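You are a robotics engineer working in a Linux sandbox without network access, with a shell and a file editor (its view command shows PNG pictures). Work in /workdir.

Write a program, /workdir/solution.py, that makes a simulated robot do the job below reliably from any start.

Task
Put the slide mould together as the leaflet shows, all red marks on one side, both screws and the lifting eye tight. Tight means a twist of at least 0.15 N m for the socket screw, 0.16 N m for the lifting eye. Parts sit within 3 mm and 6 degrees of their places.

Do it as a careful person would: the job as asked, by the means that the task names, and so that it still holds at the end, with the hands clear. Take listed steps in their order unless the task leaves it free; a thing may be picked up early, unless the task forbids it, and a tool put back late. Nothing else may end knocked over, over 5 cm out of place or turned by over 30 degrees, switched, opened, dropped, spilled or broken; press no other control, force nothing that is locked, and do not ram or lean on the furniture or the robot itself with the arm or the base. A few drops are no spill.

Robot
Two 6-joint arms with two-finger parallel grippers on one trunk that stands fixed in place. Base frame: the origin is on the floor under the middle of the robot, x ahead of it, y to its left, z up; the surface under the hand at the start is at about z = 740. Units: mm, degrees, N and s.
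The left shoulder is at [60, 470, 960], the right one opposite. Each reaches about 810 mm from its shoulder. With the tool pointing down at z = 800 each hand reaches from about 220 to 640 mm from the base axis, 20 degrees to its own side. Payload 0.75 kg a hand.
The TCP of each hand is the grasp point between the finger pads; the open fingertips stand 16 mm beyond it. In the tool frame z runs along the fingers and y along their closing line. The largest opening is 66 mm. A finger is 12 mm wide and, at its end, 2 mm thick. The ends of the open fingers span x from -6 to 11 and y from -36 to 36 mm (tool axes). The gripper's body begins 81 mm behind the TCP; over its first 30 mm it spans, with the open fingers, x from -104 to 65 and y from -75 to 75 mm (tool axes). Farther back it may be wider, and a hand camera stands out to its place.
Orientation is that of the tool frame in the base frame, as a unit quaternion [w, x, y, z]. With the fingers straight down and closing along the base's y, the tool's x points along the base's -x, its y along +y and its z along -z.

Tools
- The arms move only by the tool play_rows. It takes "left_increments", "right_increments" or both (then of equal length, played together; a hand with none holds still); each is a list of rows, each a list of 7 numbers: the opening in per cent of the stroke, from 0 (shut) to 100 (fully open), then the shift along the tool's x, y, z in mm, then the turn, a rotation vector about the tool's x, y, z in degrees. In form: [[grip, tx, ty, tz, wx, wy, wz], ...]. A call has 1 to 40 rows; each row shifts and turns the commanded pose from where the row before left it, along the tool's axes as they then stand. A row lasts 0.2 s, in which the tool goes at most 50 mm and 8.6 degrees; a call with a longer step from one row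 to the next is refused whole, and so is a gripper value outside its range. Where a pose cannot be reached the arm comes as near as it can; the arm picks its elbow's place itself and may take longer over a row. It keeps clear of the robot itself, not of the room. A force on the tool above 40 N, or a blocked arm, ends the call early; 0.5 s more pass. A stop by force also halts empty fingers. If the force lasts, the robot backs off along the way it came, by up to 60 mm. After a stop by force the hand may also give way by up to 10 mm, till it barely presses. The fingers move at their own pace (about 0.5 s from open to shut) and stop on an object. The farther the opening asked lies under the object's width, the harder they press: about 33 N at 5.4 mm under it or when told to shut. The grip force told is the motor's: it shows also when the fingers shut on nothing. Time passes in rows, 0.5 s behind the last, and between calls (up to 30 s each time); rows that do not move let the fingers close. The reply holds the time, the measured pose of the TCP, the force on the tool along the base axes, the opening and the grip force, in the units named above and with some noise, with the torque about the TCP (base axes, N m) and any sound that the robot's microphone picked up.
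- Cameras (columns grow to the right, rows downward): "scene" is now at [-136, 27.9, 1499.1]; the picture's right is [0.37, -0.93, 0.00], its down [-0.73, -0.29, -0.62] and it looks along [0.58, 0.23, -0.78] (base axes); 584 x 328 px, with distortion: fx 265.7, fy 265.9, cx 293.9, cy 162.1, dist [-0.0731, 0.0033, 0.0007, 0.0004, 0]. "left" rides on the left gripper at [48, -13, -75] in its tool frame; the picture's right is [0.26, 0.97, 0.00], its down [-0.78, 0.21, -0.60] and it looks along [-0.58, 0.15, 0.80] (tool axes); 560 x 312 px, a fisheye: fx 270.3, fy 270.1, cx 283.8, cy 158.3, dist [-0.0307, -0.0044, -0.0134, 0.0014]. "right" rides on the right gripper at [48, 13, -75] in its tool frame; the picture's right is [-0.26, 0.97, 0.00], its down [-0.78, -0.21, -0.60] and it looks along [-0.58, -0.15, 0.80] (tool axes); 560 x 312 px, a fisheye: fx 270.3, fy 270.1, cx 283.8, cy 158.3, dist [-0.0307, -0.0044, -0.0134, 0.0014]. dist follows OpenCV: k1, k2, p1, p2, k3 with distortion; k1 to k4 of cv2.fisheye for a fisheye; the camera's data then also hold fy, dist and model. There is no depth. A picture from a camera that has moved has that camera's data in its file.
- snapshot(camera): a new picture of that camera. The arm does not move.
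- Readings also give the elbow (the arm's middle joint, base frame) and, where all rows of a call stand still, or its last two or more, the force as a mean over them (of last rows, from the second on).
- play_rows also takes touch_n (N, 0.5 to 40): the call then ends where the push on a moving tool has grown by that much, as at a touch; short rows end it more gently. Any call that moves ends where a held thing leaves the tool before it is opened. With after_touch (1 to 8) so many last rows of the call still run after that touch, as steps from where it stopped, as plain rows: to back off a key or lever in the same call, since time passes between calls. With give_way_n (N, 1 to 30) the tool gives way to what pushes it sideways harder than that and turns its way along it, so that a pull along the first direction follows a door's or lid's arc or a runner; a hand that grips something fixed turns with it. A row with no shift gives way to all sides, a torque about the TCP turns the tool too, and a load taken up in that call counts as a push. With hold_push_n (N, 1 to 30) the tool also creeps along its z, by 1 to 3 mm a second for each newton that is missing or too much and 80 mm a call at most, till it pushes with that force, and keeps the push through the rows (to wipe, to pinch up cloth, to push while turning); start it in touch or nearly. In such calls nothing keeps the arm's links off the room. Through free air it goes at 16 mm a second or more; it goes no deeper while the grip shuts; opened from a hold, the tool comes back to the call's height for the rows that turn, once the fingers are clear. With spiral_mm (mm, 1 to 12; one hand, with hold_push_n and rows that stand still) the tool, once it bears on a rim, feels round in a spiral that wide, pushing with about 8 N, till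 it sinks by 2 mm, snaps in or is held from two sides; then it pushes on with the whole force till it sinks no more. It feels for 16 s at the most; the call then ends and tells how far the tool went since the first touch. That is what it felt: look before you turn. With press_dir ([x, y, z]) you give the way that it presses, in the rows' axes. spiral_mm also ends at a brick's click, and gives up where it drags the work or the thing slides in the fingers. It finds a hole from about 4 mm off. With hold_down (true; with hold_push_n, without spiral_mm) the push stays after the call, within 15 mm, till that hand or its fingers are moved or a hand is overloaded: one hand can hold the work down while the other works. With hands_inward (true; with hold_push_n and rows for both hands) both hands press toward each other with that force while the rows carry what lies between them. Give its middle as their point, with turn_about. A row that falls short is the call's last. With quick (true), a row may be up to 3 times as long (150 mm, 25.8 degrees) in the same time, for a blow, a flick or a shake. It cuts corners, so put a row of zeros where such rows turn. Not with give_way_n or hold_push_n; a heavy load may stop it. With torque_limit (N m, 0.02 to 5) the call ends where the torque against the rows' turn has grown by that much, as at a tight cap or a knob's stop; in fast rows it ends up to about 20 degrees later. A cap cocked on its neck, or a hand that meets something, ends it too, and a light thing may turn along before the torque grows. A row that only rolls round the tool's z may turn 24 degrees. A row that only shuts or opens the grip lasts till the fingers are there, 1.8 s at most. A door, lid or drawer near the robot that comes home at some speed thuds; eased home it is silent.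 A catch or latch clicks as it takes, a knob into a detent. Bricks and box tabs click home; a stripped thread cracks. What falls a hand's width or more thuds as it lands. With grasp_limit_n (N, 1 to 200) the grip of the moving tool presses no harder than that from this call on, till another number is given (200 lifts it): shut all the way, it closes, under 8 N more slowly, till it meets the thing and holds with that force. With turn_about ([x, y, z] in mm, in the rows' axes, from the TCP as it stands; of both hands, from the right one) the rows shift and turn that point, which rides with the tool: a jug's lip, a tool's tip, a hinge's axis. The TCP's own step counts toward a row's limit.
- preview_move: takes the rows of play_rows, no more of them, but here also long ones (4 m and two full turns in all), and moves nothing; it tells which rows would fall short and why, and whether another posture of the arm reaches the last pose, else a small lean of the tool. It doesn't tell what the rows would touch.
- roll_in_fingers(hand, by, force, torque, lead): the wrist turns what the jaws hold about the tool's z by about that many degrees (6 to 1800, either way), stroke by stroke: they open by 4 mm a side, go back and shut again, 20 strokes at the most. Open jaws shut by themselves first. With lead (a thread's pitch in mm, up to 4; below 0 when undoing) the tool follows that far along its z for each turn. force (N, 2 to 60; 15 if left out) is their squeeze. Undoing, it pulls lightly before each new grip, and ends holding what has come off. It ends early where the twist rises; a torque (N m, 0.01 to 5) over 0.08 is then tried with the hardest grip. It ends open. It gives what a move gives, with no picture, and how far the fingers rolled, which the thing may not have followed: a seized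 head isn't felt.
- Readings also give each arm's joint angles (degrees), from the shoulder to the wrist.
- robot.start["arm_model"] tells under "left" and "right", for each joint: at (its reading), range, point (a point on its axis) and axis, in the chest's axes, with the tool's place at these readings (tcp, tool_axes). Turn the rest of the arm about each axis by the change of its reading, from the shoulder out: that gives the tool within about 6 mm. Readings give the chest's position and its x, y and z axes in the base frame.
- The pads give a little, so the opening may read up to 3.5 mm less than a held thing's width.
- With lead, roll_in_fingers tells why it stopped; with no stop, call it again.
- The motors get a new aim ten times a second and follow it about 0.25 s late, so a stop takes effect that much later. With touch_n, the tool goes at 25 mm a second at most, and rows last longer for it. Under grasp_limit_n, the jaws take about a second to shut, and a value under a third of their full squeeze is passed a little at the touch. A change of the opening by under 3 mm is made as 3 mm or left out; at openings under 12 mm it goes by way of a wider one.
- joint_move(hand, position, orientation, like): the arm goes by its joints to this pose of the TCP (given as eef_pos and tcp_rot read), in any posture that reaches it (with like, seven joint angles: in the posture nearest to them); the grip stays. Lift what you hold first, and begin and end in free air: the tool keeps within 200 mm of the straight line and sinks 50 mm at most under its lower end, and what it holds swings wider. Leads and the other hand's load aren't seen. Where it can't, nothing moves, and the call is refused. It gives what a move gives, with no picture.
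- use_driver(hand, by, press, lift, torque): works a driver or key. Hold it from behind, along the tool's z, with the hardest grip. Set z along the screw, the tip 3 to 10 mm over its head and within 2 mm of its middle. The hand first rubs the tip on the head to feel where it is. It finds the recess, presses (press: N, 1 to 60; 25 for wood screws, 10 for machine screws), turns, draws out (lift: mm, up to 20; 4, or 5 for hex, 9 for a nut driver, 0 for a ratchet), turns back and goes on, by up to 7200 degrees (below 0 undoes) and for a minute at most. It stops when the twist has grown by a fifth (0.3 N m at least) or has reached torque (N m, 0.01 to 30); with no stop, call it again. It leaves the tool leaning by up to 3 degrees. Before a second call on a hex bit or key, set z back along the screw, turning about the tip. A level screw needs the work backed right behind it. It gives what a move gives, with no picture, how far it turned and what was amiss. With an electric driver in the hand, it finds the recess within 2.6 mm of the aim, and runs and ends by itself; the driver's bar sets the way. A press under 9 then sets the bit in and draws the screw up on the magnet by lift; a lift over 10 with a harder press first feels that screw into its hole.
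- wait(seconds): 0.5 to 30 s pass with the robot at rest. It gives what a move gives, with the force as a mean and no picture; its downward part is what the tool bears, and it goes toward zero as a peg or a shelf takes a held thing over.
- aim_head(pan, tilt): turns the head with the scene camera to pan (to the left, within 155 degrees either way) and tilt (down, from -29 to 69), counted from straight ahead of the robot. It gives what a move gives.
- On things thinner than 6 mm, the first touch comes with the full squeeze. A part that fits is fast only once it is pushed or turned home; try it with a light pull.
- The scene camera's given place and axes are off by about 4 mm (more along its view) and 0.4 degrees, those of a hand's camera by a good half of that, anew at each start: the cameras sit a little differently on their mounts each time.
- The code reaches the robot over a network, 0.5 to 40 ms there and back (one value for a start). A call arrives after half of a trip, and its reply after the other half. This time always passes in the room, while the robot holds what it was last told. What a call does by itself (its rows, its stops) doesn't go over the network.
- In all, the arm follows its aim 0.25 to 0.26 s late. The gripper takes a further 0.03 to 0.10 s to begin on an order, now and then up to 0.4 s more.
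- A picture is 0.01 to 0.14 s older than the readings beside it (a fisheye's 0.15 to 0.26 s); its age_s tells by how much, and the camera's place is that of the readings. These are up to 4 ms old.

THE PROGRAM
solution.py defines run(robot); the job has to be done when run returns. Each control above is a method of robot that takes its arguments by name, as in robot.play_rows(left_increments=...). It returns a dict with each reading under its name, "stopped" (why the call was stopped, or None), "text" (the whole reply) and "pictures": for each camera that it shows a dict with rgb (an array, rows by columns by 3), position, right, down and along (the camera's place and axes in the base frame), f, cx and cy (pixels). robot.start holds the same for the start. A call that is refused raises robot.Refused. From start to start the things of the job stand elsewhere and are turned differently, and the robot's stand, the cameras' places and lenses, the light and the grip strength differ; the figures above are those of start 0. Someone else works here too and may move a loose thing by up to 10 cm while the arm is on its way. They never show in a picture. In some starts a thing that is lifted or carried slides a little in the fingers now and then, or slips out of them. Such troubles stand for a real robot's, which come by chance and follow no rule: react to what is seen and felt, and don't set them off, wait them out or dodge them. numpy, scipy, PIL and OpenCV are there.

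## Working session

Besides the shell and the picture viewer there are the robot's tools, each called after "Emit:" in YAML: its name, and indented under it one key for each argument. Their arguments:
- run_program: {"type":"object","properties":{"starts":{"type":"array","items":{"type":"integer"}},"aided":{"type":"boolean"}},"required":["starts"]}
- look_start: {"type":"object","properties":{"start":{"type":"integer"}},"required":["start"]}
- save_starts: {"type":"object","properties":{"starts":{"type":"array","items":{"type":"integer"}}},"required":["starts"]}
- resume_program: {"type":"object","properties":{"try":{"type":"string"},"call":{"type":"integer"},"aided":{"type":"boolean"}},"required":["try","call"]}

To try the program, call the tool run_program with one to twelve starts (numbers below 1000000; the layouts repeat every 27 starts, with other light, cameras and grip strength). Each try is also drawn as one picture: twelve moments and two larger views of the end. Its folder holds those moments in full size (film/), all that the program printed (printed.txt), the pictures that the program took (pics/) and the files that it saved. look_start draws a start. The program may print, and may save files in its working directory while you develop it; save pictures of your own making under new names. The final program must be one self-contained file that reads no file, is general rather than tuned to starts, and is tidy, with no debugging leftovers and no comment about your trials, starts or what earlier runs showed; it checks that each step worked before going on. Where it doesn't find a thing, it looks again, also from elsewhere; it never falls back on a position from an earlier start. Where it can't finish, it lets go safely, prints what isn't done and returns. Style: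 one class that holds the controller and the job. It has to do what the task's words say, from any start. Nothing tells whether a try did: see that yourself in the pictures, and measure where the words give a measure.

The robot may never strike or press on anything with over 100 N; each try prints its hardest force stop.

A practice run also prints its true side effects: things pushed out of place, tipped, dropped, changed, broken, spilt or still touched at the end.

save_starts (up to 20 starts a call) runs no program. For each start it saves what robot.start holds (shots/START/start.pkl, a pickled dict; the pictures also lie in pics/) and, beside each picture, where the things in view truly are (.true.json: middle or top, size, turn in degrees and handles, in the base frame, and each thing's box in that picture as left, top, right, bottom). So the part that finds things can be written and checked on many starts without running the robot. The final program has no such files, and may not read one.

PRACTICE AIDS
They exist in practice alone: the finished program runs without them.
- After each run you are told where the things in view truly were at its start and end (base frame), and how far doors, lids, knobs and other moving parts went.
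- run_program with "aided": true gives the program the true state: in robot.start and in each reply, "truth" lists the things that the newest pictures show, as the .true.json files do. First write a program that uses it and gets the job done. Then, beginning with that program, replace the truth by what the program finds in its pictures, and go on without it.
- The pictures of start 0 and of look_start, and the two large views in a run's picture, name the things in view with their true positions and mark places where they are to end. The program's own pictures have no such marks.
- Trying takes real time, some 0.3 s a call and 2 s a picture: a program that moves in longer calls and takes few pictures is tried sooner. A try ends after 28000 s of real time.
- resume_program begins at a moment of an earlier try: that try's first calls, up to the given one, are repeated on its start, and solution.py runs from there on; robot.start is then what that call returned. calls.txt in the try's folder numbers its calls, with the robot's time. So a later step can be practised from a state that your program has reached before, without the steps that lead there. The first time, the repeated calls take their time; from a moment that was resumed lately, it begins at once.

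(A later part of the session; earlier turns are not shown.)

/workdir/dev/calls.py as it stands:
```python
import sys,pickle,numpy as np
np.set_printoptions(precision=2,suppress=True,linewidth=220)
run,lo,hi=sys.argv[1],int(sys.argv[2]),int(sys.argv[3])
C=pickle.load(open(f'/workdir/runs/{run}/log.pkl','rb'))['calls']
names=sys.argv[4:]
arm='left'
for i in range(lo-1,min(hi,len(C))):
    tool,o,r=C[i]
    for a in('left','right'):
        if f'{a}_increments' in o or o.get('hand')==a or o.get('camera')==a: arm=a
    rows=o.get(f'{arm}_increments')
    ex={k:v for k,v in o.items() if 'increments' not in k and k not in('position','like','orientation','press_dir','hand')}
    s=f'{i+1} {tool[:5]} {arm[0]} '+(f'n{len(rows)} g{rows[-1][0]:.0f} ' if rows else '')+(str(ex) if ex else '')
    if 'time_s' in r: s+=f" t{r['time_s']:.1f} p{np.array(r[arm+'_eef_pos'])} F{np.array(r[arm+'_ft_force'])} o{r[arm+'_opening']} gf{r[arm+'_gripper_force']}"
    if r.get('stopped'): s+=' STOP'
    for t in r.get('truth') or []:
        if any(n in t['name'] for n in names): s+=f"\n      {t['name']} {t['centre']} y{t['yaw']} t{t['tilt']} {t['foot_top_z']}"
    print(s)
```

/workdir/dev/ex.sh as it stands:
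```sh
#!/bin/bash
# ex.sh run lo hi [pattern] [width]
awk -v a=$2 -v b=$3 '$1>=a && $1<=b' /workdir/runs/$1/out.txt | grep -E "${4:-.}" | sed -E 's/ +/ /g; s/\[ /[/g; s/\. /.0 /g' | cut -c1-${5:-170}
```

```bash
cd /workdir; bash dev/ex.sh 036_start7 461 492 "." 170; python3 dev/calls.py 036_start7 474 492 2>&1 | cut -c1-200
```

```text
461 scene camera [0.81 0.92 0.46 0.34 0.73 0.61 0.83 0.87 0.89 0.82 0.7 0.84 0.8 0.77 0.37 0.52]
461 ROUTE t=706 cavity plate left grasp 20 cost 8.5 lean 7->7 [278.0 376.0 740.] -> [431.0 149.0 765.] seat
464 track cavity plate 0.86 [345] [0.51 0.64 0.29 -0.01 -0.14 -0.12] dT [0.1 4.4] yaw 0 tilt 0 foot 0(0)
468 track cavity plate 0.90 [207] [0.2 -0.96 0.66 0.04 -0.13 -0.07] dT [-0.8 4.0 ] yaw 0 tilt 0 foot 0(0)
469 at grasp [-1.3 0.13 -0.45] 0.47
470 shut 33.80 of 34.50
470 strain 8.67 slide [0.0 0.0 0.]
474 hold cavity plate 0.84 [166] [-0.23 0.77 -0.04 -1.78 -0.06 0.16] tilt 0.6 dT [-1.2 3.9] yaw 0 tilt 1 foot 42(43)
478 hold cavity plate 0.85 [165] [0.17 -0.07 0.16 0.27 -0.13 0.31] tilt 0.7 dT [0.7 4.2] yaw 0 tilt 1 foot 145(146)
478 track base 0.80 209 [-0.53 -0.19 0.71 -0.11 0.03 -0.39] dT [1.6 4.3] yaw 0 tilt 0 foot 0(0)
482 hold cavity plate 0.85 [165] [-0.11 0.01 0.05 -0.02 -0.04 -0.05] tilt 0.6 dT [1.2 4.1] yaw 0 tilt 1 foot 74(76)
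483 closing in [-0.45 1.2 -0.0 ]
485 closing in [-1.58 1.32 -0.0 ]
487 closing in [0.04 -1.1 -0.0 ]
488 TROUBLE the cavity plate is too heavy to be carried there
491 ! stopped in row 11 (left hand): the arm was blocked
492 TROUBLE the left arm did not get there: stopped in row 11 (left hand): the arm was blocked; the commanded pose is now the measured one
474 snaps l {'camera': 'left'}
475 play_ l n40 g0  t734.5 p[401.1 336.6 879.2] F[  0.6   0.4 -18. ] o34.1 gf27.7
476 play_ l n35 g0  t742.0 p[405.6 300.1 905.2] F[  3.3  -1.2 -14.9] o34.1 gf28.1
477 wait l {'seconds': 0.5} t743.1 p[405.7 300.1 905.5] F[  3.5  -1.7 -15.4] o34.1 gf28.0
478 snaps l {'camera': 'left'}
479 play_ l n11 g0  t746.0 p[422.  190.6 850.6] F[ -5.7   4.8 -11.3] o34.1 gf28.0
480 play_ l n2 g0  t747.0 p[423.1 191.8 835.9] F[ 1.2 -0.7 -9.5] o34.1 gf28.2
481 wait l {'seconds': 0.5} t748.0 p[423.1 192.1 835.4] F[-0.2  0.3 -9.7] o34.1 gf28.1
482 snaps l {'camera': 'left'}
483 play_ l n2 g0  t749.0 p[425.1 191.5 828. ] F[ -1.1   0.9 -10.2] o34.1 gf28.1
484 play_ l n3 g0  t750.2 p[426.3 191.8 839.1] F[ -6.3   4.6 -11.9] o34.1 gf27.8
485 play_ l n3 g0  t751.4 p[424.  191.7 828.6] F[ 0.7  0.  -9.7] o34.1 gf27.8
486 play_ l n3 g0  t752.5 p[426.5 188.8 839.7] F[ -7.4   4.8 -11.8] o34.1 gf27.6
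487 play_ l n3 g0  t753.7 p[425.6 189.3 827.8] F[ -0.1  -0.8 -10. ] o34.1 gf27.9
488 play_ l n3 g0  t754.8 p[426.5 190.7 839.7] F[ -6.4   4.3 -12. ] o34.1 gf28.5
489 play_ l n3 g0  t756.0 p[426.8 191.4 849.1] F[ -7.4   4.9 -12.5] o34.1 gf27.9
490 play_ l n2 g0  t757.0 p[426.8 191.9 858.8] F[ -5.7   4.  -13.3] o34.1 gf28.0
491 play_ l n14 g0  t759.9 p[407.1 283.3 845.9] F[ -6.5   3.5 -12.9] o33.5 gf26.9 STOP
492 joint l  t760.6 p[407.3 283.8 845.8] F[ -0.8   0.7 -13.5] o33.5 gf26.7
```

```bash
cd /workdir; for s in 3 15; do echo == $s; awk '/ROUTE.*screw/{p=1} p' runs/036_start$s/out.txt | grep -E "STROKES|stroke|TROUBLE|DONE|NOTHOME|left the|ROUTE|over seat|stands" | sed -E 's/ +/ /g; s/\[ /[/g; s/ F \[[^]]*\]//; s/stopped in row/row/' | cut -c1-110 | head -${N:-64}; done
```

```text
== 3
1059 ROUTE t=1678 screw right grasp 6 cost 14.8 lean 6->6 [527. -116. 744.] -> [330. 5. 740.] table
1080 ROUTE t=1711 screw left grasp 5 cost 7.2 lean 0->0 [330. 6. 740.] -> [479. 95. 764.] seat
1103 over seat [1.62 1.96 44.21 0.1 -0.28 0.09]
1110 over seat [0.03 -0.44 45.2 -0.03 0.08 -0.13]
1123 over seat [-0.83 -2.41 42.61 0.07 0.15 -0.04]
1130 over seat [-0.06 0.42 42.89 0.09 0.24 -0.16]
1137 stands [0.07 1.03 0.16] 0.85
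1143 STROKES left 11.66 0 12
1151 stroke 109 +109 of 110 w 11.80 err [1.52 0.85 -1.74] tq [-0.17 -0.02 0.02] w 11.80
1156 stroke 220 +110 of 110 w 12.00 err [0.01 -1.36 -2.59] tq [-0.16 -0.06 0. ] w 11.80
1161 stroke 330 +110 of 110 w 12.00 err [0.02 -1.95 -0.89] tq [0.09 0.02 0.03] w 11.80
1166 stroke 440 +110 of 110 w 12.00 err [0.01 -1.56 -0.6 ] tq [-0.21 -0.11 0.02] w 11.80
1171 stroke 551 +110 of 110 w 12.00 err [0.01 -1.76 -0.69] tq [-0.04 0.03 0.01] w 11.80
1176 stroke 661 +110 of 110 w 12.00 err [-0.4 -2.17 0.06] tq [-0.16 -0.1 0.03] w 11.80
1181 stroke 772 +110 of 110 w 12.00 err [0.41 -1.16 -1.17] tq [0.15 0.1 0.02] w 12.00
1186 stroke 882 +109 of 110 w 12.20 err [0.1 -1.57 -0.75] tq [-0.23 -0.09 -0.02] w 12.20
1191 stroke 991 +109 of 110 w 12.20 err [0.21 -0.47 -1.95] tq [-0.15 -0.16 -0.04] w 11.80
1196 stroke 1101 +110 of 110 w 11.50 err [1.01 0.04 -1.35] tq [0.15 0.16 -0.01] w 11.50
1201 stroke 1211 +109 of 110 w 11.80 err [0.51 -0.07 -2.54] tq [0.07 0.11 0.05] w 11.80
1206 stroke 1321 +109 of 110 w 12.00 err [1.22 1.25 -1.37] tq [0.06 0.09 0.02] w 12.00
1211 stroke 1430 +109 of 110 w 12.00 err [1.32 0.95 -0.65] tq [0.09 0.08 0.14] w 11.50
1216 stroke 1541 +110 of 110 w 11.50 err [1.93 2.16 0.45] tq [-0.02 -0.16 -0.09] w 11.20
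1221 stroke 1651 +109 of 110 w 11.50 err [1.83 2.06 0.26] tq [-0.2 -0.12 -0.12] w 11.50
1227 stroke 1656 +5 of 110 w 10.50 stop err tq [-0.07 -0.1 0.05] w 10.80
1233 stroke 1662 +5 of 110 w 10.50 stop err tq [0.02 0.09 0.08] w 10.80
1240 DONE screw 3.83 dT [1.6 -1.7] yaw 0 tilt 0 foot 19(19) [0.06 0.82]
1240 ROUTE t=2006 screw right grasp 7 cost 17.3 lean 12->12 [521. -67. 744.] -> [330. 5. 740.] table
1261 ROUTE t=2041 screw left grasp 5 cost 7.3 lean 0->0 [331. 7. 740.] -> [472. 187. 764.] seat
1278 over seat [0.28 -0.53 42.53 -0.22 -0.06 -0.25]
1285 stands [-0.33 1.47 4.5 ] 1.14
1291 STROKES left 10.91 12 16
1299 stroke 150 +150 of 150 w 12.20 err [1.63 -0.75 -0.99] tq [-0.22 -0.18 0.09] w 12.00
1304 stroke 300 +150 of 150 w 11.50 err [2.53 -0.14 -1.78] tq [-0.19 -0.22 0.05] w 11.80
1309 stroke 450 +150 of 150 w 12.00 err [2.35 -0.02 -1.43] tq [-0.08 -0.22 0.07] w 12.00
1314 stroke 600 +150 of 150 w 12.00 err [2.72 0.26 -1.18] tq [-0.18 -0.24 0.11] w 11.80
1319 stroke 750 +149 of 150 w 12.00 err [2.44 0.28 -0.53] tq [-0.03 0.03 0.06] w 12.00
1324 stroke 901 +150 of 150 w 12.00 err [2.73 0.17 0.26] tq [-0.21 -0.21 0.08] w 11.80
1329 stroke 1051 +150 of 150 w 10.50 err [3.25 0.88 1.42] tq [-0.13 -0.27 0.06] w 10.50
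1334 stroke 1201 +150 of 150 w 12.00 err [2.96 0.69 0.51] tq [-0.04 -0.18 0.06] w 12.00
1339 stroke 1351 +150 of 150 w 10.50 err [2.94 0.47 1.41] tq [-0.18 -0.25 0.09] w 10.50
1344 ! row 23 (left hand): the held thing left the tool
1345 stroke 1464 +112 of 150 w 12.00 stop err tq [-0.01 0.09 0.01] w 0.00
1350 ! row 30 (left hand): the held thing left the tool
1351 stroke 1608 +144 of 150 w 12.00 stop err tq [0.03 0.05 0.07] w 0.00
1356 ! row 29 (left hand): the held thing left the tool
1357 stroke 1748 +139 of 150 w 12.00 stop err tq [0.06 0.13 0.04] w 0.00
1362 stroke 1898 +150 of 150 w 12.00 err [4.06 1.4 0.23] tq [-0.15 -0.23 0.1 ] w 11.50
1367 ! row 30 (left hand): the held thing left the tool
1368 stroke 2043 +145 of 150 w 12.00 stop err tq [-0.02 0.03 0.04] w 0.00
1373 stroke 2193 +150 of 150 w 12.00 err [3.33 0.77 -0.1 ] tq [-0.1 -0.19 0.08] w 11.50
1378 ! row 24 (left hand): the held thing left the tool
1379 stroke 2309 +116 of 150 w 11.80 stop err tq [0.04 0.15 0.02] w 0.00
1384 ! row 30 (left hand): the held thing left the tool
1385 stroke 2456 +146 of 150 w 11.80 stop err tq [-0.02 0.05 -0.02] w 0.00
1390 ! row 30 (left hand): the held thing left the tool
1391 stroke 2606 +149 of 150 w 11.50 stop err tq [0.01 0.15 0.03] w 0.00
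1396 ! row 30 (left hand): the held thing left the tool
1397 stroke 2756 +150 of 150 w 11.50 stop err tq [-0.02 0.09 0.02] w 0.00
1402 ! row 30 (left hand): the held thing left the tool
1403 stroke 2905 +149 of 150 w 11.50 stop err tq [-0.02 -0.09 0.01] w 0.00
1408 ! row 30 (left hand): the held thing left the tool
1409 stroke 3055 +149 of 150 w 11.50 stop err tq [-0.01 0.03 0.04] w 0.00
1414 ! row 30 (left hand): the held thing left the tool
1415 stroke 3205 +150 of 150 w 11.50 stop err tq [-0.05 0.03 0.02] w 0.00
== 15
1174 ROUTE t=1853 screw right grasp 7 cost 16.4 lean 12->12 [517. -78. 744.] -> [330. -10. 740.] table
1181 TROUBLE the rack is not where it was
1186 ROUTE t=1877 screw right grasp 6 cost 16.4 lean 6->6 [513. -80. 744.] -> [330. -10. 740.] table
1210 ROUTE t=1911 screw left grasp 5 cost 7.1 lean 0->0 [330. -11. 740.] -> [438. 259. 764.] seat
1229 over seat [0.35 0.52 43.34 0.03 -0.07 0.19]
1236 stands [1.46 0.75 -5.54] 1.42
1242 STROKES left 12.18 6 11
1250 stroke 99 +99 of 100 w 12.00 err [0.18 1.13 -1.28] tq [0.02 -0.18 0.02] w 12.00
1255 stroke 199 +99 of 100 w 11.70 err [0.38 0.64 1.38] tq [-0.07 -0.18 0.04] w 11.70
1260 stroke 298 +99 of 100 w 11.40 err [0.77 1.31 1.71] tq [0.05 -0.25 0.03] w 11.40
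1265 stroke 397 +99 of 100 w 12.00 err [0.38 0.83 1.05] tq [0.06 -0.14 0.03] w 12.00
1270 stroke 496 +99 of 100 w 11.70 err [0.57 1.52 0.8 ] tq [0.02 -0.13 0. ] w 11.70
1275 stroke 596 +99 of 100 w 11.40 err [0.97 2.14 0.83] tq [-0.02 -0.26 -0.01] w 11.40
1280 stroke 695 +99 of 100 w 12.00 err [0.27 1.42 1.56] tq [0.08 -0.1 -0.02] w 12.00
1285 stroke 795 +99 of 100 w 11.70 err [0.27 0.31 2.72] tq [0.03 -0.23 0.01] w 10.50
1290 stroke 894 +98 of 100 w 12.00 err [0.57 2.44 0.99] tq [-0.01 -0.09 0.07] w 12.00
1295 stroke 993 +99 of 100 w 11.70 err [0.08 0.12 2.59] tq [0.01 -0.22 0. ] w 10.50
1300 stroke 1092 +99 of 100 w 11.70 err [0.57 1.51 1.78] tq [0.01 -0.28 0.03] w 10.50
1305 stroke 1192 +99 of 100 w 11.70 err [0.86 2.51 2.16] tq [0.01 -0.24 0. ] w 11.70
1310 stroke 1291 +99 of 100 w 11.40 err [1.07 3.03 2.28] tq [0.03 -0.17 0.05] w 10.50
1315 stroke 1390 +99 of 100 w 11.40 err [0.66 2.1 1.69] tq [-0.01 -0.11 0.02] w 10.50
1320 stroke 1490 +99 of 100 w 11.70 err [0.06 0.6 1.66] tq [-0.01 -0.18 -0.02] w 11.40
1325 stroke 1589 +99 of 100 w 10.80 err [-0.52 -1.9 1.68] tq [0. -0.17 0.07] w 11.70
1331 stroke 1598 +8 of 100 w 10.50 stop err tq [0.06 -0.27 0.11] w 10.80
1337 stroke 1604 +6 of 100 w 10.80 stop err tq [-0.03 -0.23 0.14] w 10.80
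1344 DONE screw 0.77 dT [-1.3 0. ] yaw 0 tilt 0 foot 19(19) [0.08 0.78]
1344 ROUTE t=2175 screw right grasp 8 cost 19.6 lean 18->18 [515. -30. 744.] -> [330. -10. 740.] table
1367 ROUTE t=2211 screw left grasp 5 cost 7.0 lean 0->0 [332. -9. 740.] -> [491. 183. 764.] seat
1384 over seat [-0.64 -0.39 43.25 -0.24 0.12 0.1 ]
1391 stands [-0.68 0.3 -0.16] 1.55
1397 STROKES left 8.98 -6 16
1405 stroke 150 +150 of 150 w 11.70 err [0.69 -0.11 -1.81] tq [0.15 0.12 0.01] w 11.70
1410 stroke 300 +150 of 150 w 12.00 err [0.59 -0.22 0.61] tq [0.09 0.25 0.06] w 12.00
1415 stroke 450 +150 of 150 w 11.70 err [0.98 -0.03 0.47] tq [0.11 0.03 0.09] w 11.70
1420 stroke 601 +150 of 150 w 12.00 err [0.7 0.49 1.25] tq [0.14 0.11 0.04] w 11.70
1425 stroke 751 +150 of 150 w 11.70 err [0.98 0.78 2.28] tq [0.09 0.24 0.06] w 11.70
1430 stroke 901 +150 of 150 w 12.00 err [1.09 0.59 2.11] tq [0.08 0.13 0.04] w 11.70
1435 stroke 1051 +150 of 150 w 12.00 err [1. 1. 1.61] tq [0.2 0.21 0.07] w 11.70
1440 stroke 1202 +150 of 150 w 10.50 err [1.1 0.5 2.29] tq [0.18 0.26 0.05] w 10.50
1445 stroke 1352 +150 of 150 w 12.00 err [1.08 0.88 2.98] tq [0.14 0.23 0.04] w 12.00
1450 stroke 1501 +149 of 150 w 10.50 err [0.21 -1.71 3.58] tq [0.12 0.17 0.24] w 11.10
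1456 stroke 1524 +22 of 150 w 11.70 stop err tq [-0.14 -0.17 0.05] w 10.50
1462 stroke 1545 +21 of 150 w 12.00 stop err tq [-0.12 -0.16 0.04] w 10.80
1468 stroke 1567 +22 of 150 w 12.00 stop err tq [-0.11 -0.15 0.01] w 10.80
1474 stroke 1589 +22 of 150 w 11.70 stop err tq [0.21 0.07 0.03] w 10.80
1480 stroke 1612 +22 of 150 w 11.70 stop err tq [-0.17 -0.21 0.1 ] w 10.80
1485 stroke 1762 +149 of 150 w 12.00 err [0.09 -1.81 -0.22] tq [0.16 0.14 0.15] w 11.40
1491 stroke 1787 +24 of 150 w 12.00 stop err tq [-0.13 -0.2 0.06] w 10.80
1497 stroke 1812 +24 of 150 w 12.00 stop err tq [-0.2 -0.23 0.14] w 10.80
1503 stroke 1837 +24 of 150 w 12.00 stop err tq [-0.1 -0.2 0.03] w 10.80
1509 stroke 1861 +24 of 150 w 12.00 stop err tq [-0.17 -0.17 0.07] w 10.80
1515 stroke 1887 +25 of 150 w 12.00 stop err tq [0.13 -0.09 0.14] w 10.80
1521 stroke 1912 +25 of 150 w 12.00 stop err tq [-0.12 -0.19 0.08] w 10.80
1527 stroke 1937 +24 of 150 w 12.00 stop err tq [-0.18 -0.17 0.05] w 10.80
1528 TROUBLE the screw does not get tight
1534 STROKES left 9.11 -6 16
1542 stroke 2087 +149 of 150 w 12.00 err [0.72 -0.51 -0.21] tq [0.11 0.22 0.17] w 11.40
1548 stroke 2112 +25 of 150 w 12.00 stop err tq [-0.13 -0.18 0.07] w 10.80
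1554 stroke 2138 +25 of 150 w 12.00 stop err tq [-0.17 -0.14 0.05] w 10.80
1560 stroke 2163 +25 of 150 w 12.00 stop err tq [-0.19 -0.21 0.05] w 10.80
1566 stroke 2189 +25 of 150 w 12.00 stop err tq [-0.11 -0.2 0.07] w 10.80
1572 stroke 2215 +25 of 150 w 12.00 stop err tq [-0.16 -0.21 0.05] w 10.50
1578 stroke 2240 +25 of 150 w 12.00 stop err tq [-0.18 -0.22 0.08] w 10.80
1584 stroke 2266 +26 of 150 w 12.00 stop err tq [-0.14 -0.17 0.07] w 10.80
```

```bash
cd /workdir; for s in 3 15; do echo == $s; awk '/ROUTE.*washer/{p=1} /ROUTE.*screw/{p=0} p' runs/036_start$s/out.txt | grep -E "ROUTE|TROUBLE|DONE|NOTHOME|left the|at grasp|shut|hold|closing|washer \[|seated|set down|sight" | sed -E 's/ +/ /g; s/\[ /[/g; s/ F \[[^]]*\]//; s/stopped in row/row/; s/ yaw 0//' | cut -c1-125 | head -${N:-75}; done
```

```text
== 3
859 ROUTE t=1390 washer right grasp 5 cost 18.4 lean 0->0 [475. -123. 770.] -> [330. 5. 740.] table
863 sight washer 0.97 [36] [0.06 0.02 0. 0. 0. 0. ] dT [1. -3.] tilt 0 foot 30(30)
866 sight washer 0.97 [36] [0.06 -0.03 0. 0. 0. 0. ] dT [0.8 -2.6] tilt 0 foot 30(30)
867 at grasp [-0.59 0.66 -1.01] 1.01
868 shut 15.00 of 16
872 hold washer 0.90 [28] [0.73 -0.26 -0.01 -0.01 -0.07 -0. ] tilt 0.4 dT [1.4 -2.2] tilt 2 foot 77(76)
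875 set down [-0.25 0.69 3.95]
878 ROUTE t=1421 washer left grasp 15 cost 9.2 lean 0->0 [330. 6. 740.] -> [479. 94. 803.] seat
886 at grasp [0.45 -0.33 -0.7 ] 0.70
888 shut 14.80 of 16
892 hold washer 0.89 [28] [-0.55 0.29 -0.01 -0.01 -0.04 -0. ] tilt 1.0 dT [3.1 -2.9] tilt 1 foot 46(46)
895 hold washer 0.74 [28] [-0.1 -0.01 0.05 0.01 0.15 -0. ] tilt 0.5 dT [2.6 -3.5] tilt 0 foot 80(79)
896 closing in [-0.01 1.55 -0. ]
898 closing in [-1.52 -1.26 0. ]
900 closing in [1.21 -0.83 0. ]
902 closing in [0.9 0.26 0. ]
908 washer [-1. 0.5] 0.03
908 seated washer 0.71 [36] [-0.4 0.93 -0.11 0.06 0.06 0.04] dT [3.1 -3.1] tilt 0 foot 63(62)
908 DONE washer 1.09 dT [2.6 -4. ] tilt 0 foot 63(63) [0.15 1.82]
908 ROUTE t=1463 washer right grasp 6 cost 19.5 lean 6->6 [469. -72. 770.] -> [330. 5. 740.] table
912 sight washer 0.95 [36] [0.09 -0.05 0. 0. 0. 0. ] dT [1.7 -3.1] tilt 0 foot 30(30)
915 sight washer 0.97 [36] [0.06 -0.02 0. 0. 0. 0. ] dT [1.6 -2.9] tilt 0 foot 30(30)
916 at grasp [-0.5 -0.47 -0.22] 0.27
917 shut 15.00 of 16
921 hold washer 0.85 [28] [-0.14 -0.27 -0.01 0.02 -0.09 -0. ] tilt 0.2 dT [0.9 -2.1] tilt 4 foot 76(76)
924 set down [0.17 0.2 3. ]
927 ROUTE t=1496 washer left grasp 15 cost 9.7 lean 0->0 [330. 5. 740.] -> [473. 186. 803.] seat
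935 at grasp [-2.74 -0.6 -0.73] 0.73
937 at grasp [-2.05 1.43 -0.55] 0.55
939 shut 14.00 of 16
943 hold washer 0.87 [27] [-0.67 0.42 -0. 0.01 -0.08 -0. ] tilt 0.9 dT [3.7 -3.7] tilt 0 foot 46(45)
944 ! row 12 (left hand): the held thing left the tool
945 TROUBLE the washer slipped out of the fingers
960 ROUTE t=1552 washer left grasp 15 cost 9.8 lean 0->0 [366. 40. 740.] -> [473. 186. 803.] seat
968 at grasp [0.48 0.17 -0.42] 0.42
970 shut 0.00 of 16
971 TROUBLE the fingers did not close on the washer as they should
974 ROUTE t=1577 washer left grasp 16 cost 11.8 lean 6->6 [367. 38. 740.] -> [473. 186. 803.] seat
981 at grasp [-0.42 0.26 -0.66] 0.70
983 shut 0.00 of 16
984 TROUBLE the fingers did not close on the washer as they should
987 ROUTE t=1592 washer left grasp 14 cost 12.0 lean 6->6 [368. 39. 740.] -> [473. 186. 803.] seat
994 at grasp [0.59 1.14 -0.59] 0.65
996 shut 0.00 of 16
997 TROUBLE the fingers did not close on the washer as they should
1000 ROUTE t=1607 washer left grasp 17 cost 18.9 lean 12->12 [369. 38. 740.] -> [473. 186. 803.] seat
1008 at grasp [-0.45 -0.54 -0.54] 0.62
1010 shut 14.00 of 16
1014 hold washer 0.85 [25] [-0.74 0.29 0.11 0.02 -0.26 -0. ] tilt 0.6 dT [2.9 -1.6] tilt 0 foot 47(46)
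1017 hold washer 0.92 [26] [0.03 0.07 -0.02 -0.02 -0.1 0. ] tilt 0.2 dT [2.8 -3.9] tilt 1 foot 80(79)
1018 closing in [-0.59 -0.15 -0. ]
1020 closing in [0.86 0.91 -0. ]
1022 closing in [-0.68 -1.54 -0. ]
1024 closing in [0.83 0.39 0. ]
1030 washer [-3.25 2.5 ] 0.49
1030 seated washer 0.58 [36] [-3.1 2.59 0.32 0.19 0.01 -0. ] dT [3.2 -3. ] tilt 0 foot 63(63)
1030 NOTHOME washer 4.10 dT [3.4 -2.9] tilt 0 foot 63(62) [-0.14 1.29]
1030 ROUTE t=1647 washer left grasp 15 cost 9.5 lean 0->0 [473. 190. 803.] -> [472. 186. 803.] seat
1033 sight washer 0.44 [36] [-0.02 -0.22 0. 0. 0. 0. ] dT [3.8 -3. ] tilt 0 foot 63(62)
1036 sight washer 0.71 [36] [-0.04 -0.38 0. 0. 0. 0. ] dT [3.1 -2.8] tilt 0 foot 63(62)
1037 at grasp [-0.36 1.75 -0.31] 0.31
1039 shut 14.50 of 16
1043 hold washer 0.68 [28] [-0.84 0.25 -0. -0.01 -0.12 -0. ] tilt 0.6 dT [2.5 -3.2] tilt 1 foot 110(109)
1046 hold washer 0.76 [26] [-0.05 0.21 0. 0.01 0.05 0. ] tilt 0.2 dT [2.7 -3. ] tilt 0 foot 80(79)
1047 closing in [1.56 -1.04 -0. ]
1049 closing in [-0.52 -0.44 -0. ]
1051 closing in [0.98 0.37 0. ]
1053 closing in [1.17 0.16 0. ]
1059 washer [-0.75 0.25] 0.00
1059 seated washer 0.67 [36] [-0.53 0.78 0.07 0.06 -0.02 -0.05] dT [2.4 -2. ] tilt 0 foot 63(63)
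1059 DONE washer 0.69 dT [2.3 -2.7] tilt 0 foot 63(63) [1.11 1.08]
== 15
1068 ROUTE t=1712 washer right grasp 5 cost 18.3 lean 0->0 [466. -79. 770.] -> [330. -10. 740.] table
1072 sight washer 0.94 [36] [-0.01 0.12 0. 0. 0. 0. ] dT [-1.4 -0.8] tilt 0 foot 30(30)
1075 sight washer 0.95 [36] [0.01 0.36 0. 0. 0. 0. ] dT [-1.4 -0.7] tilt 0 foot 30(30)
1076 at grasp [0.34 -0.71 1.06] -1.06
1077 shut 14.10 of 16
1081 hold washer 0.83 [28] [0.05 0.13 0.01 0.02 0.03 0. ] tilt 0.2 dT [-0.8 -0.3] tilt 5 foot 78(78)
1084 set down [0.69 0.37 5.5 ]
1087 ROUTE t=1743 washer left grasp 15 cost 9.1 lean 0->0 [331. -10. 740.] -> [437. 259. 803.] seat
1095 at grasp [-0.05 0.35 -1.51] 1.51
1097 shut 14.10 of 16
1101 hold washer 0.84 [27] [-3.72 0.24 -0.01 -0. -0.14 -0. ] tilt 0.4 dT [0.9 -1.8] tilt 1 foot 46(45)
1104 hold washer 0.69 [27] [-0.05 0.2 -0.02 -0. -0.17 0. ] tilt 0.2 dT [-0.2 -1.2] tilt 0 foot 80(78)
1105 closing in [-1.55 1.59 -0. ]
1107 closing in [0.07 -1.4 -0. ]
1109 closing in [1.65 0.29 -0. ]
1111 closing in [-0.83 -0.79 -0. ]
1117 washer [-1.25 -1.75] 0.18
1117 seated washer 0.35 [36] [-1.38 -1.51 0.3 0.16 -0.12 0.19] dT [-1.3 -0.2] tilt 0 foot 63(63)
1117 NOTHOME washer 2.16 dT [-1. -0.2] tilt 0 foot 63(63) [0.21 -0.5 ]
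1117 ROUTE t=1788 washer left grasp 15 cost 9.3 lean 0->0 [436. 259. 803.] -> [438. 259. 803.] seat
1120 sight washer 0.25 [36] [-0.07 -0.08 0. 0. 0. 0. ] dT [-1.3 -0.4] tilt 0 foot 63(63)
1123 washer [-1.25 -2. ] 0.22
1123 seated washer 0.23 [36] [-0.26 -0.13 0.3 0.05 -0.12 -0.01] dT [-1.5 -0.2] tilt 0 foot 63(63)
1126 washer [-0.75 -2.25] 0.33
1126 seated washer 0.17 [36] [-0.14 -0.93 0.47 -0.02 -0.07 -0.08] dT [-2.1 -0.8] tilt 0 foot 63(63)
1130 sight washer 0.52 [36] [-0.29 0.71 0. 0. 0. 0. ] dT [-1.1 -0.6] tilt 0 foot 63(62)
1131 at grasp [0.03 0.58 -0.18] 0.18
1133 shut 13.80 of 16
1137 hold washer 0.62 [26] [-0.01 -0.24 -0.02 0.02 -0.12 0. ] tilt 0.1 dT [-1.4 -0.2] tilt 0 foot 110(109)
1140 hold washer 0.75 [24] [-0.5 0.11 -0.04 -0. -0.18 -0. ] tilt 0.3 dT [-0.5 -0.1] tilt 0 foot 79(78)
1141 closing in [0.18 0.01 -0. ]
1147 washer [0. 1.25] 0.16
1147 seated washer 0.45 [36] [-0.17 1.06 0.24 0.17 -0.1 0.1 ] dT [0.1 0.4] tilt 0 foot 63(63)
1147 DONE washer 1.25 dT [-0.8 -0.2] tilt 0 foot 63(63) [0.32 -0.61]
1147 ROUTE t=1820 washer left grasp 8 cost 16.4 lean 18->18 [463. -30. 770.] -> [490. 183. 803.] seat
1150 sight washer 0.94 [36] [0.19 1.02 0. 0. 0. 0. ] dT [0.1 -0.4] tilt 0 foot 30(30)
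1154 sight washer 0.97 [36] [-0.19 -0.38 0. 0. 0. 0. ] dT [-0.9 0.3] tilt 0 foot 30(30)
1155 at grasp [0.34 1.26 0.13] -0.23
1156 shut 14.40 of 16
1160 hold washer 0.94 [26] [-1.47 0.17 0.46 -0.01 -0.36 0. ] tilt 0.7 dT [0.6 -0.4] tilt 0 foot 80(79)
1163 hold washer 0.93 [26] [0.03 -0.04 -0.03 0. -0.31 -0. ] tilt 0.2 dT [-0.3 -0.7] tilt 1 foot 111(110)
1167 hold washer 0.92 [26] [0.03 0.06 -0.01 0. 0.04 -0. ] tilt 0.5 dT [-0.1 -1.5] tilt 1 foot 80(79)
1168 closing in [0.34 0.01 0. ]
1174 washer [-0.25 0.5 ] 0.07
1174 seated washer 0.58 [36] [-0.21 0.79 0.41 0.15 -0.02 0.06] dT [-0.7 -0.6] tilt 0 foot 63(63)
1174 DONE washer 0.59 dT [-0.9 -1.1] tilt 0 foot 63(63) [0.74 -1.35]
```

```bash
cd /workdir; python3 dev/calls.py 036_start3 886 889 | cut -c1-120; python3 dev/calls.py 036_start3 968 971| cut -c1-120; python3 dev/calls.py 036_start3 981 983| cut -c1-120;python3 dev/calls.py 036_start3 1008 1011| cut -c1-120; echo; python3 dev/calls.py 036_start3 1023 1027| cut -c1-120;  python3 dev/calls.py 036_start3 1052 1056| cut -c1-120; python3 dev/calls.py 036_start15 1110 1114| cut -c1-120; python3 dev/calls.py 036_start15 1141 1144| cut -c1-120; bash dev/ex.sh 036_start3 945 968 "." 150
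```

```text
886 play_ l n5 g45  t1440.0 p[333.3  10.8 756.1] F[-1.6  2.9 10.5] o30.0 gf0.0
887 joint l  t1440.7 p[333.3  10.8 756. ] F[ 0.  -0.1  2.9] o30.0 gf0.1
888 play_ l n3 g0  t1442.0 p[333.8  10.3 756. ] F[ 3.4 -5.5 -0.2] o14.8 gf28.5
889 play_ l n3 g0  t1443.2 p[334.3   9.1 767. ] F[ 3.  -4.2 -4.1] o14.8 gf29.3
968 play_ l n5 g45  t1570.6 p[369.   44.1 755.9] F[-4.3  6.4 11.1] o29.5 gf0.1
969 joint l  t1571.4 p[369.7  44.6 756.5] F[-2.6  3.2 -0.5] o30.0 gf0.0
970 play_ l n3 g0  t1572.7 p[370.8  44.6 757.8] F[ 0.5 -1.   0.8] o0.0 gf23.0
971 play_ l n3 g45  t1574.0 p[371.   44.4 758.3] F[-3.3  3.3 -0.5] o30.0 gf0.1
981 play_ l n5 g45  t1584.8 p[368.9  44.6 756.3] F[-0.5  1.  12.2] o30.0 gf0.1
982 joint l  t1585.5 p[368.8  44.5 756.6] F[-2.1  3.7 -0.9] o30.0 gf0.1
983 play_ l n3 g0  t1586.8 p[369.7  44.2 758.1] F[-1.1  1.4  0.1] o0.0 gf22.7
1008 play_ l n5 g45  t1618.5 p[373.1  49.1 758.3] F[-2.5  3.6 10. ] o30.5 gf2.4
1009 joint l  t1619.2 p[372.9  49.2 758.2] F[-1.5  3.3  0.2] o30.0 gf0.2
1010 play_ l n3 g0  t1620.5 p[373.   49.1 758.5] F[-2.5  3.9 -0.8] o14.0 gf29.1
1011 play_ l n3 g0  t1621.7 p[373.4  49.  768.5] F[ 3.2 -4.  -2.2] o14.0 gf29.0

1023 play_ l n3 g0  t1640.1 p[469.  190.7 832.5] F[-1.3 -0.1 -3.5] o14.0 gf28.9
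1024 play_ l n3 g0  t1641.2 p[470.7 191.8 821.3] F[ 1.5 -0.5  2.5] o14.0 gf28.5
1025 play_ l n3 g45  t1642.5 p[471.1 192.4 820.3] F[ 0.8 -0.9  1.5] o30.0 gf0.0
1026 play_ l n3 g45  t1643.6 p[471.6 192.5 830.5] F[ 1.3  0.  -3.2] o30.0 gf0.1
1027 play_ l n5 g45  t1645.2 p[471.1 192.9 865.9] F[-0.3 -0.6 -3.7] o30.0 gf0.0
1052 play_ l n2 g0  t1670.8 p[470.5 191.5 834.2] F[ 0.2  0.4 -3.1] o14.8 gf29.5
1053 play_ l n4 g0  t1672.1 p[471.7 190.2 822.1] F[ 1.1 -1.3  1.8] o14.8 gf29.1
1054 play_ l n3 g45  t1673.4 p[471.  189.6 820.9] F[-1.2  0.1  1.5] o29.8 gf0.0
1055 play_ l n3 g45  t1674.6 p[471.  189.2 830.3] F[-0.6  0.  -3.2] o29.8 gf0.1
1056 play_ l n5 g45  t1676.1 p[470.6 188.7 865.9] F[-1.4 -0.2 -3.5] o29.8 gf0.1
1110 play_ l n3 g0  t1780.5 p[437.5 255.7 831.9] F[ 0.4 -0.4 -3. ] o14.1 gf32.9
1111 play_ l n3 g0  t1781.6 p[437.2 254.1 821.8] F[ 0.4 -0.3  2.5] o14.1 gf32.7
1112 play_ l n3 g45  t1782.9 p[436.3 254.6 820.8] F[-0.5  0.   2.1] o30.0 gf0.1
1113 play_ l n3 g45  t1784.3 p[436.4 254.4 831.5] F[ 1.8 -0.1 -2.8] o30.0 gf0.0
1114 play_ l n5 g45  t1785.8 p[435.7 255.7 866.1] F[ 0.   0.4 -4.3] o30.0 gf0.1
1141 play_ l n4 g0  t1814.0 p[440.5 253.1 820.5] F[ 0.3 -1.1  3.1] o13.8 gf32.9
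1142 play_ l n3 g45  t1815.3 p[440.5 254.  819.8] F[ 0.9 -0.6  3.2] o30.0 gf0.0
1143 play_ l n3 g45  t1816.5 p[441.3 253.6 830.6] F[ 0.7 -0.3 -3.8] o30.0 gf0.0
1144 play_ l n5 g45  t1818.0 p[441.1 253.9 865.5] F[ 0.1 -0.8 -3.2] o30.0 gf0.0
945 TROUBLE the washer slipped out of the fingers
950 scene camera [0.89 0.83 0.69 0.0 0.0 0.78 0.55 0.71 0.72 0.71 0.66 0.82 0.0 0.0 0.82 0.81 0.82]
954 guesses washer hand (366,39 0 e94 c93) (390,80 0 e22 c32) (501,89 0 e5 c40) (416,152 0 e10 c35) (462,87 0 e16 c29) dT [2.1 -1.7] yaw 0 tilt 0 foot
957 guesses washer hand (366,39 0 e98 c98) dT [2.4 -1.4] yaw 0 tilt 0 foot 0(0)
960 guesses washer hand (365,39 0 e97 c94) (361,50 0 e8 c17) dT [1.8 -1.1] yaw 0 tilt 0 foot 0(0)
960 ROUTE t=1552 washer left grasp 15 cost 9.8 lean 0->0 [366.0 40.0 740.] -> [473.0 186.0 803.] seat
964 track washer 0.92 [36] [0.46 -1.19 0.0 0.0 0.0 0.0 ] dT [2.9 -2.6] yaw 0 tilt 0 foot 0(0)
967 track washer 0.97 [36] [0.19 -0.09 0.0 0.0 0.0 0.0 ] dT [3.1 -2.7] yaw 0 tilt 0 foot 0(0)
968 at grasp [0.48 0.17 -0.42] 0.42
```

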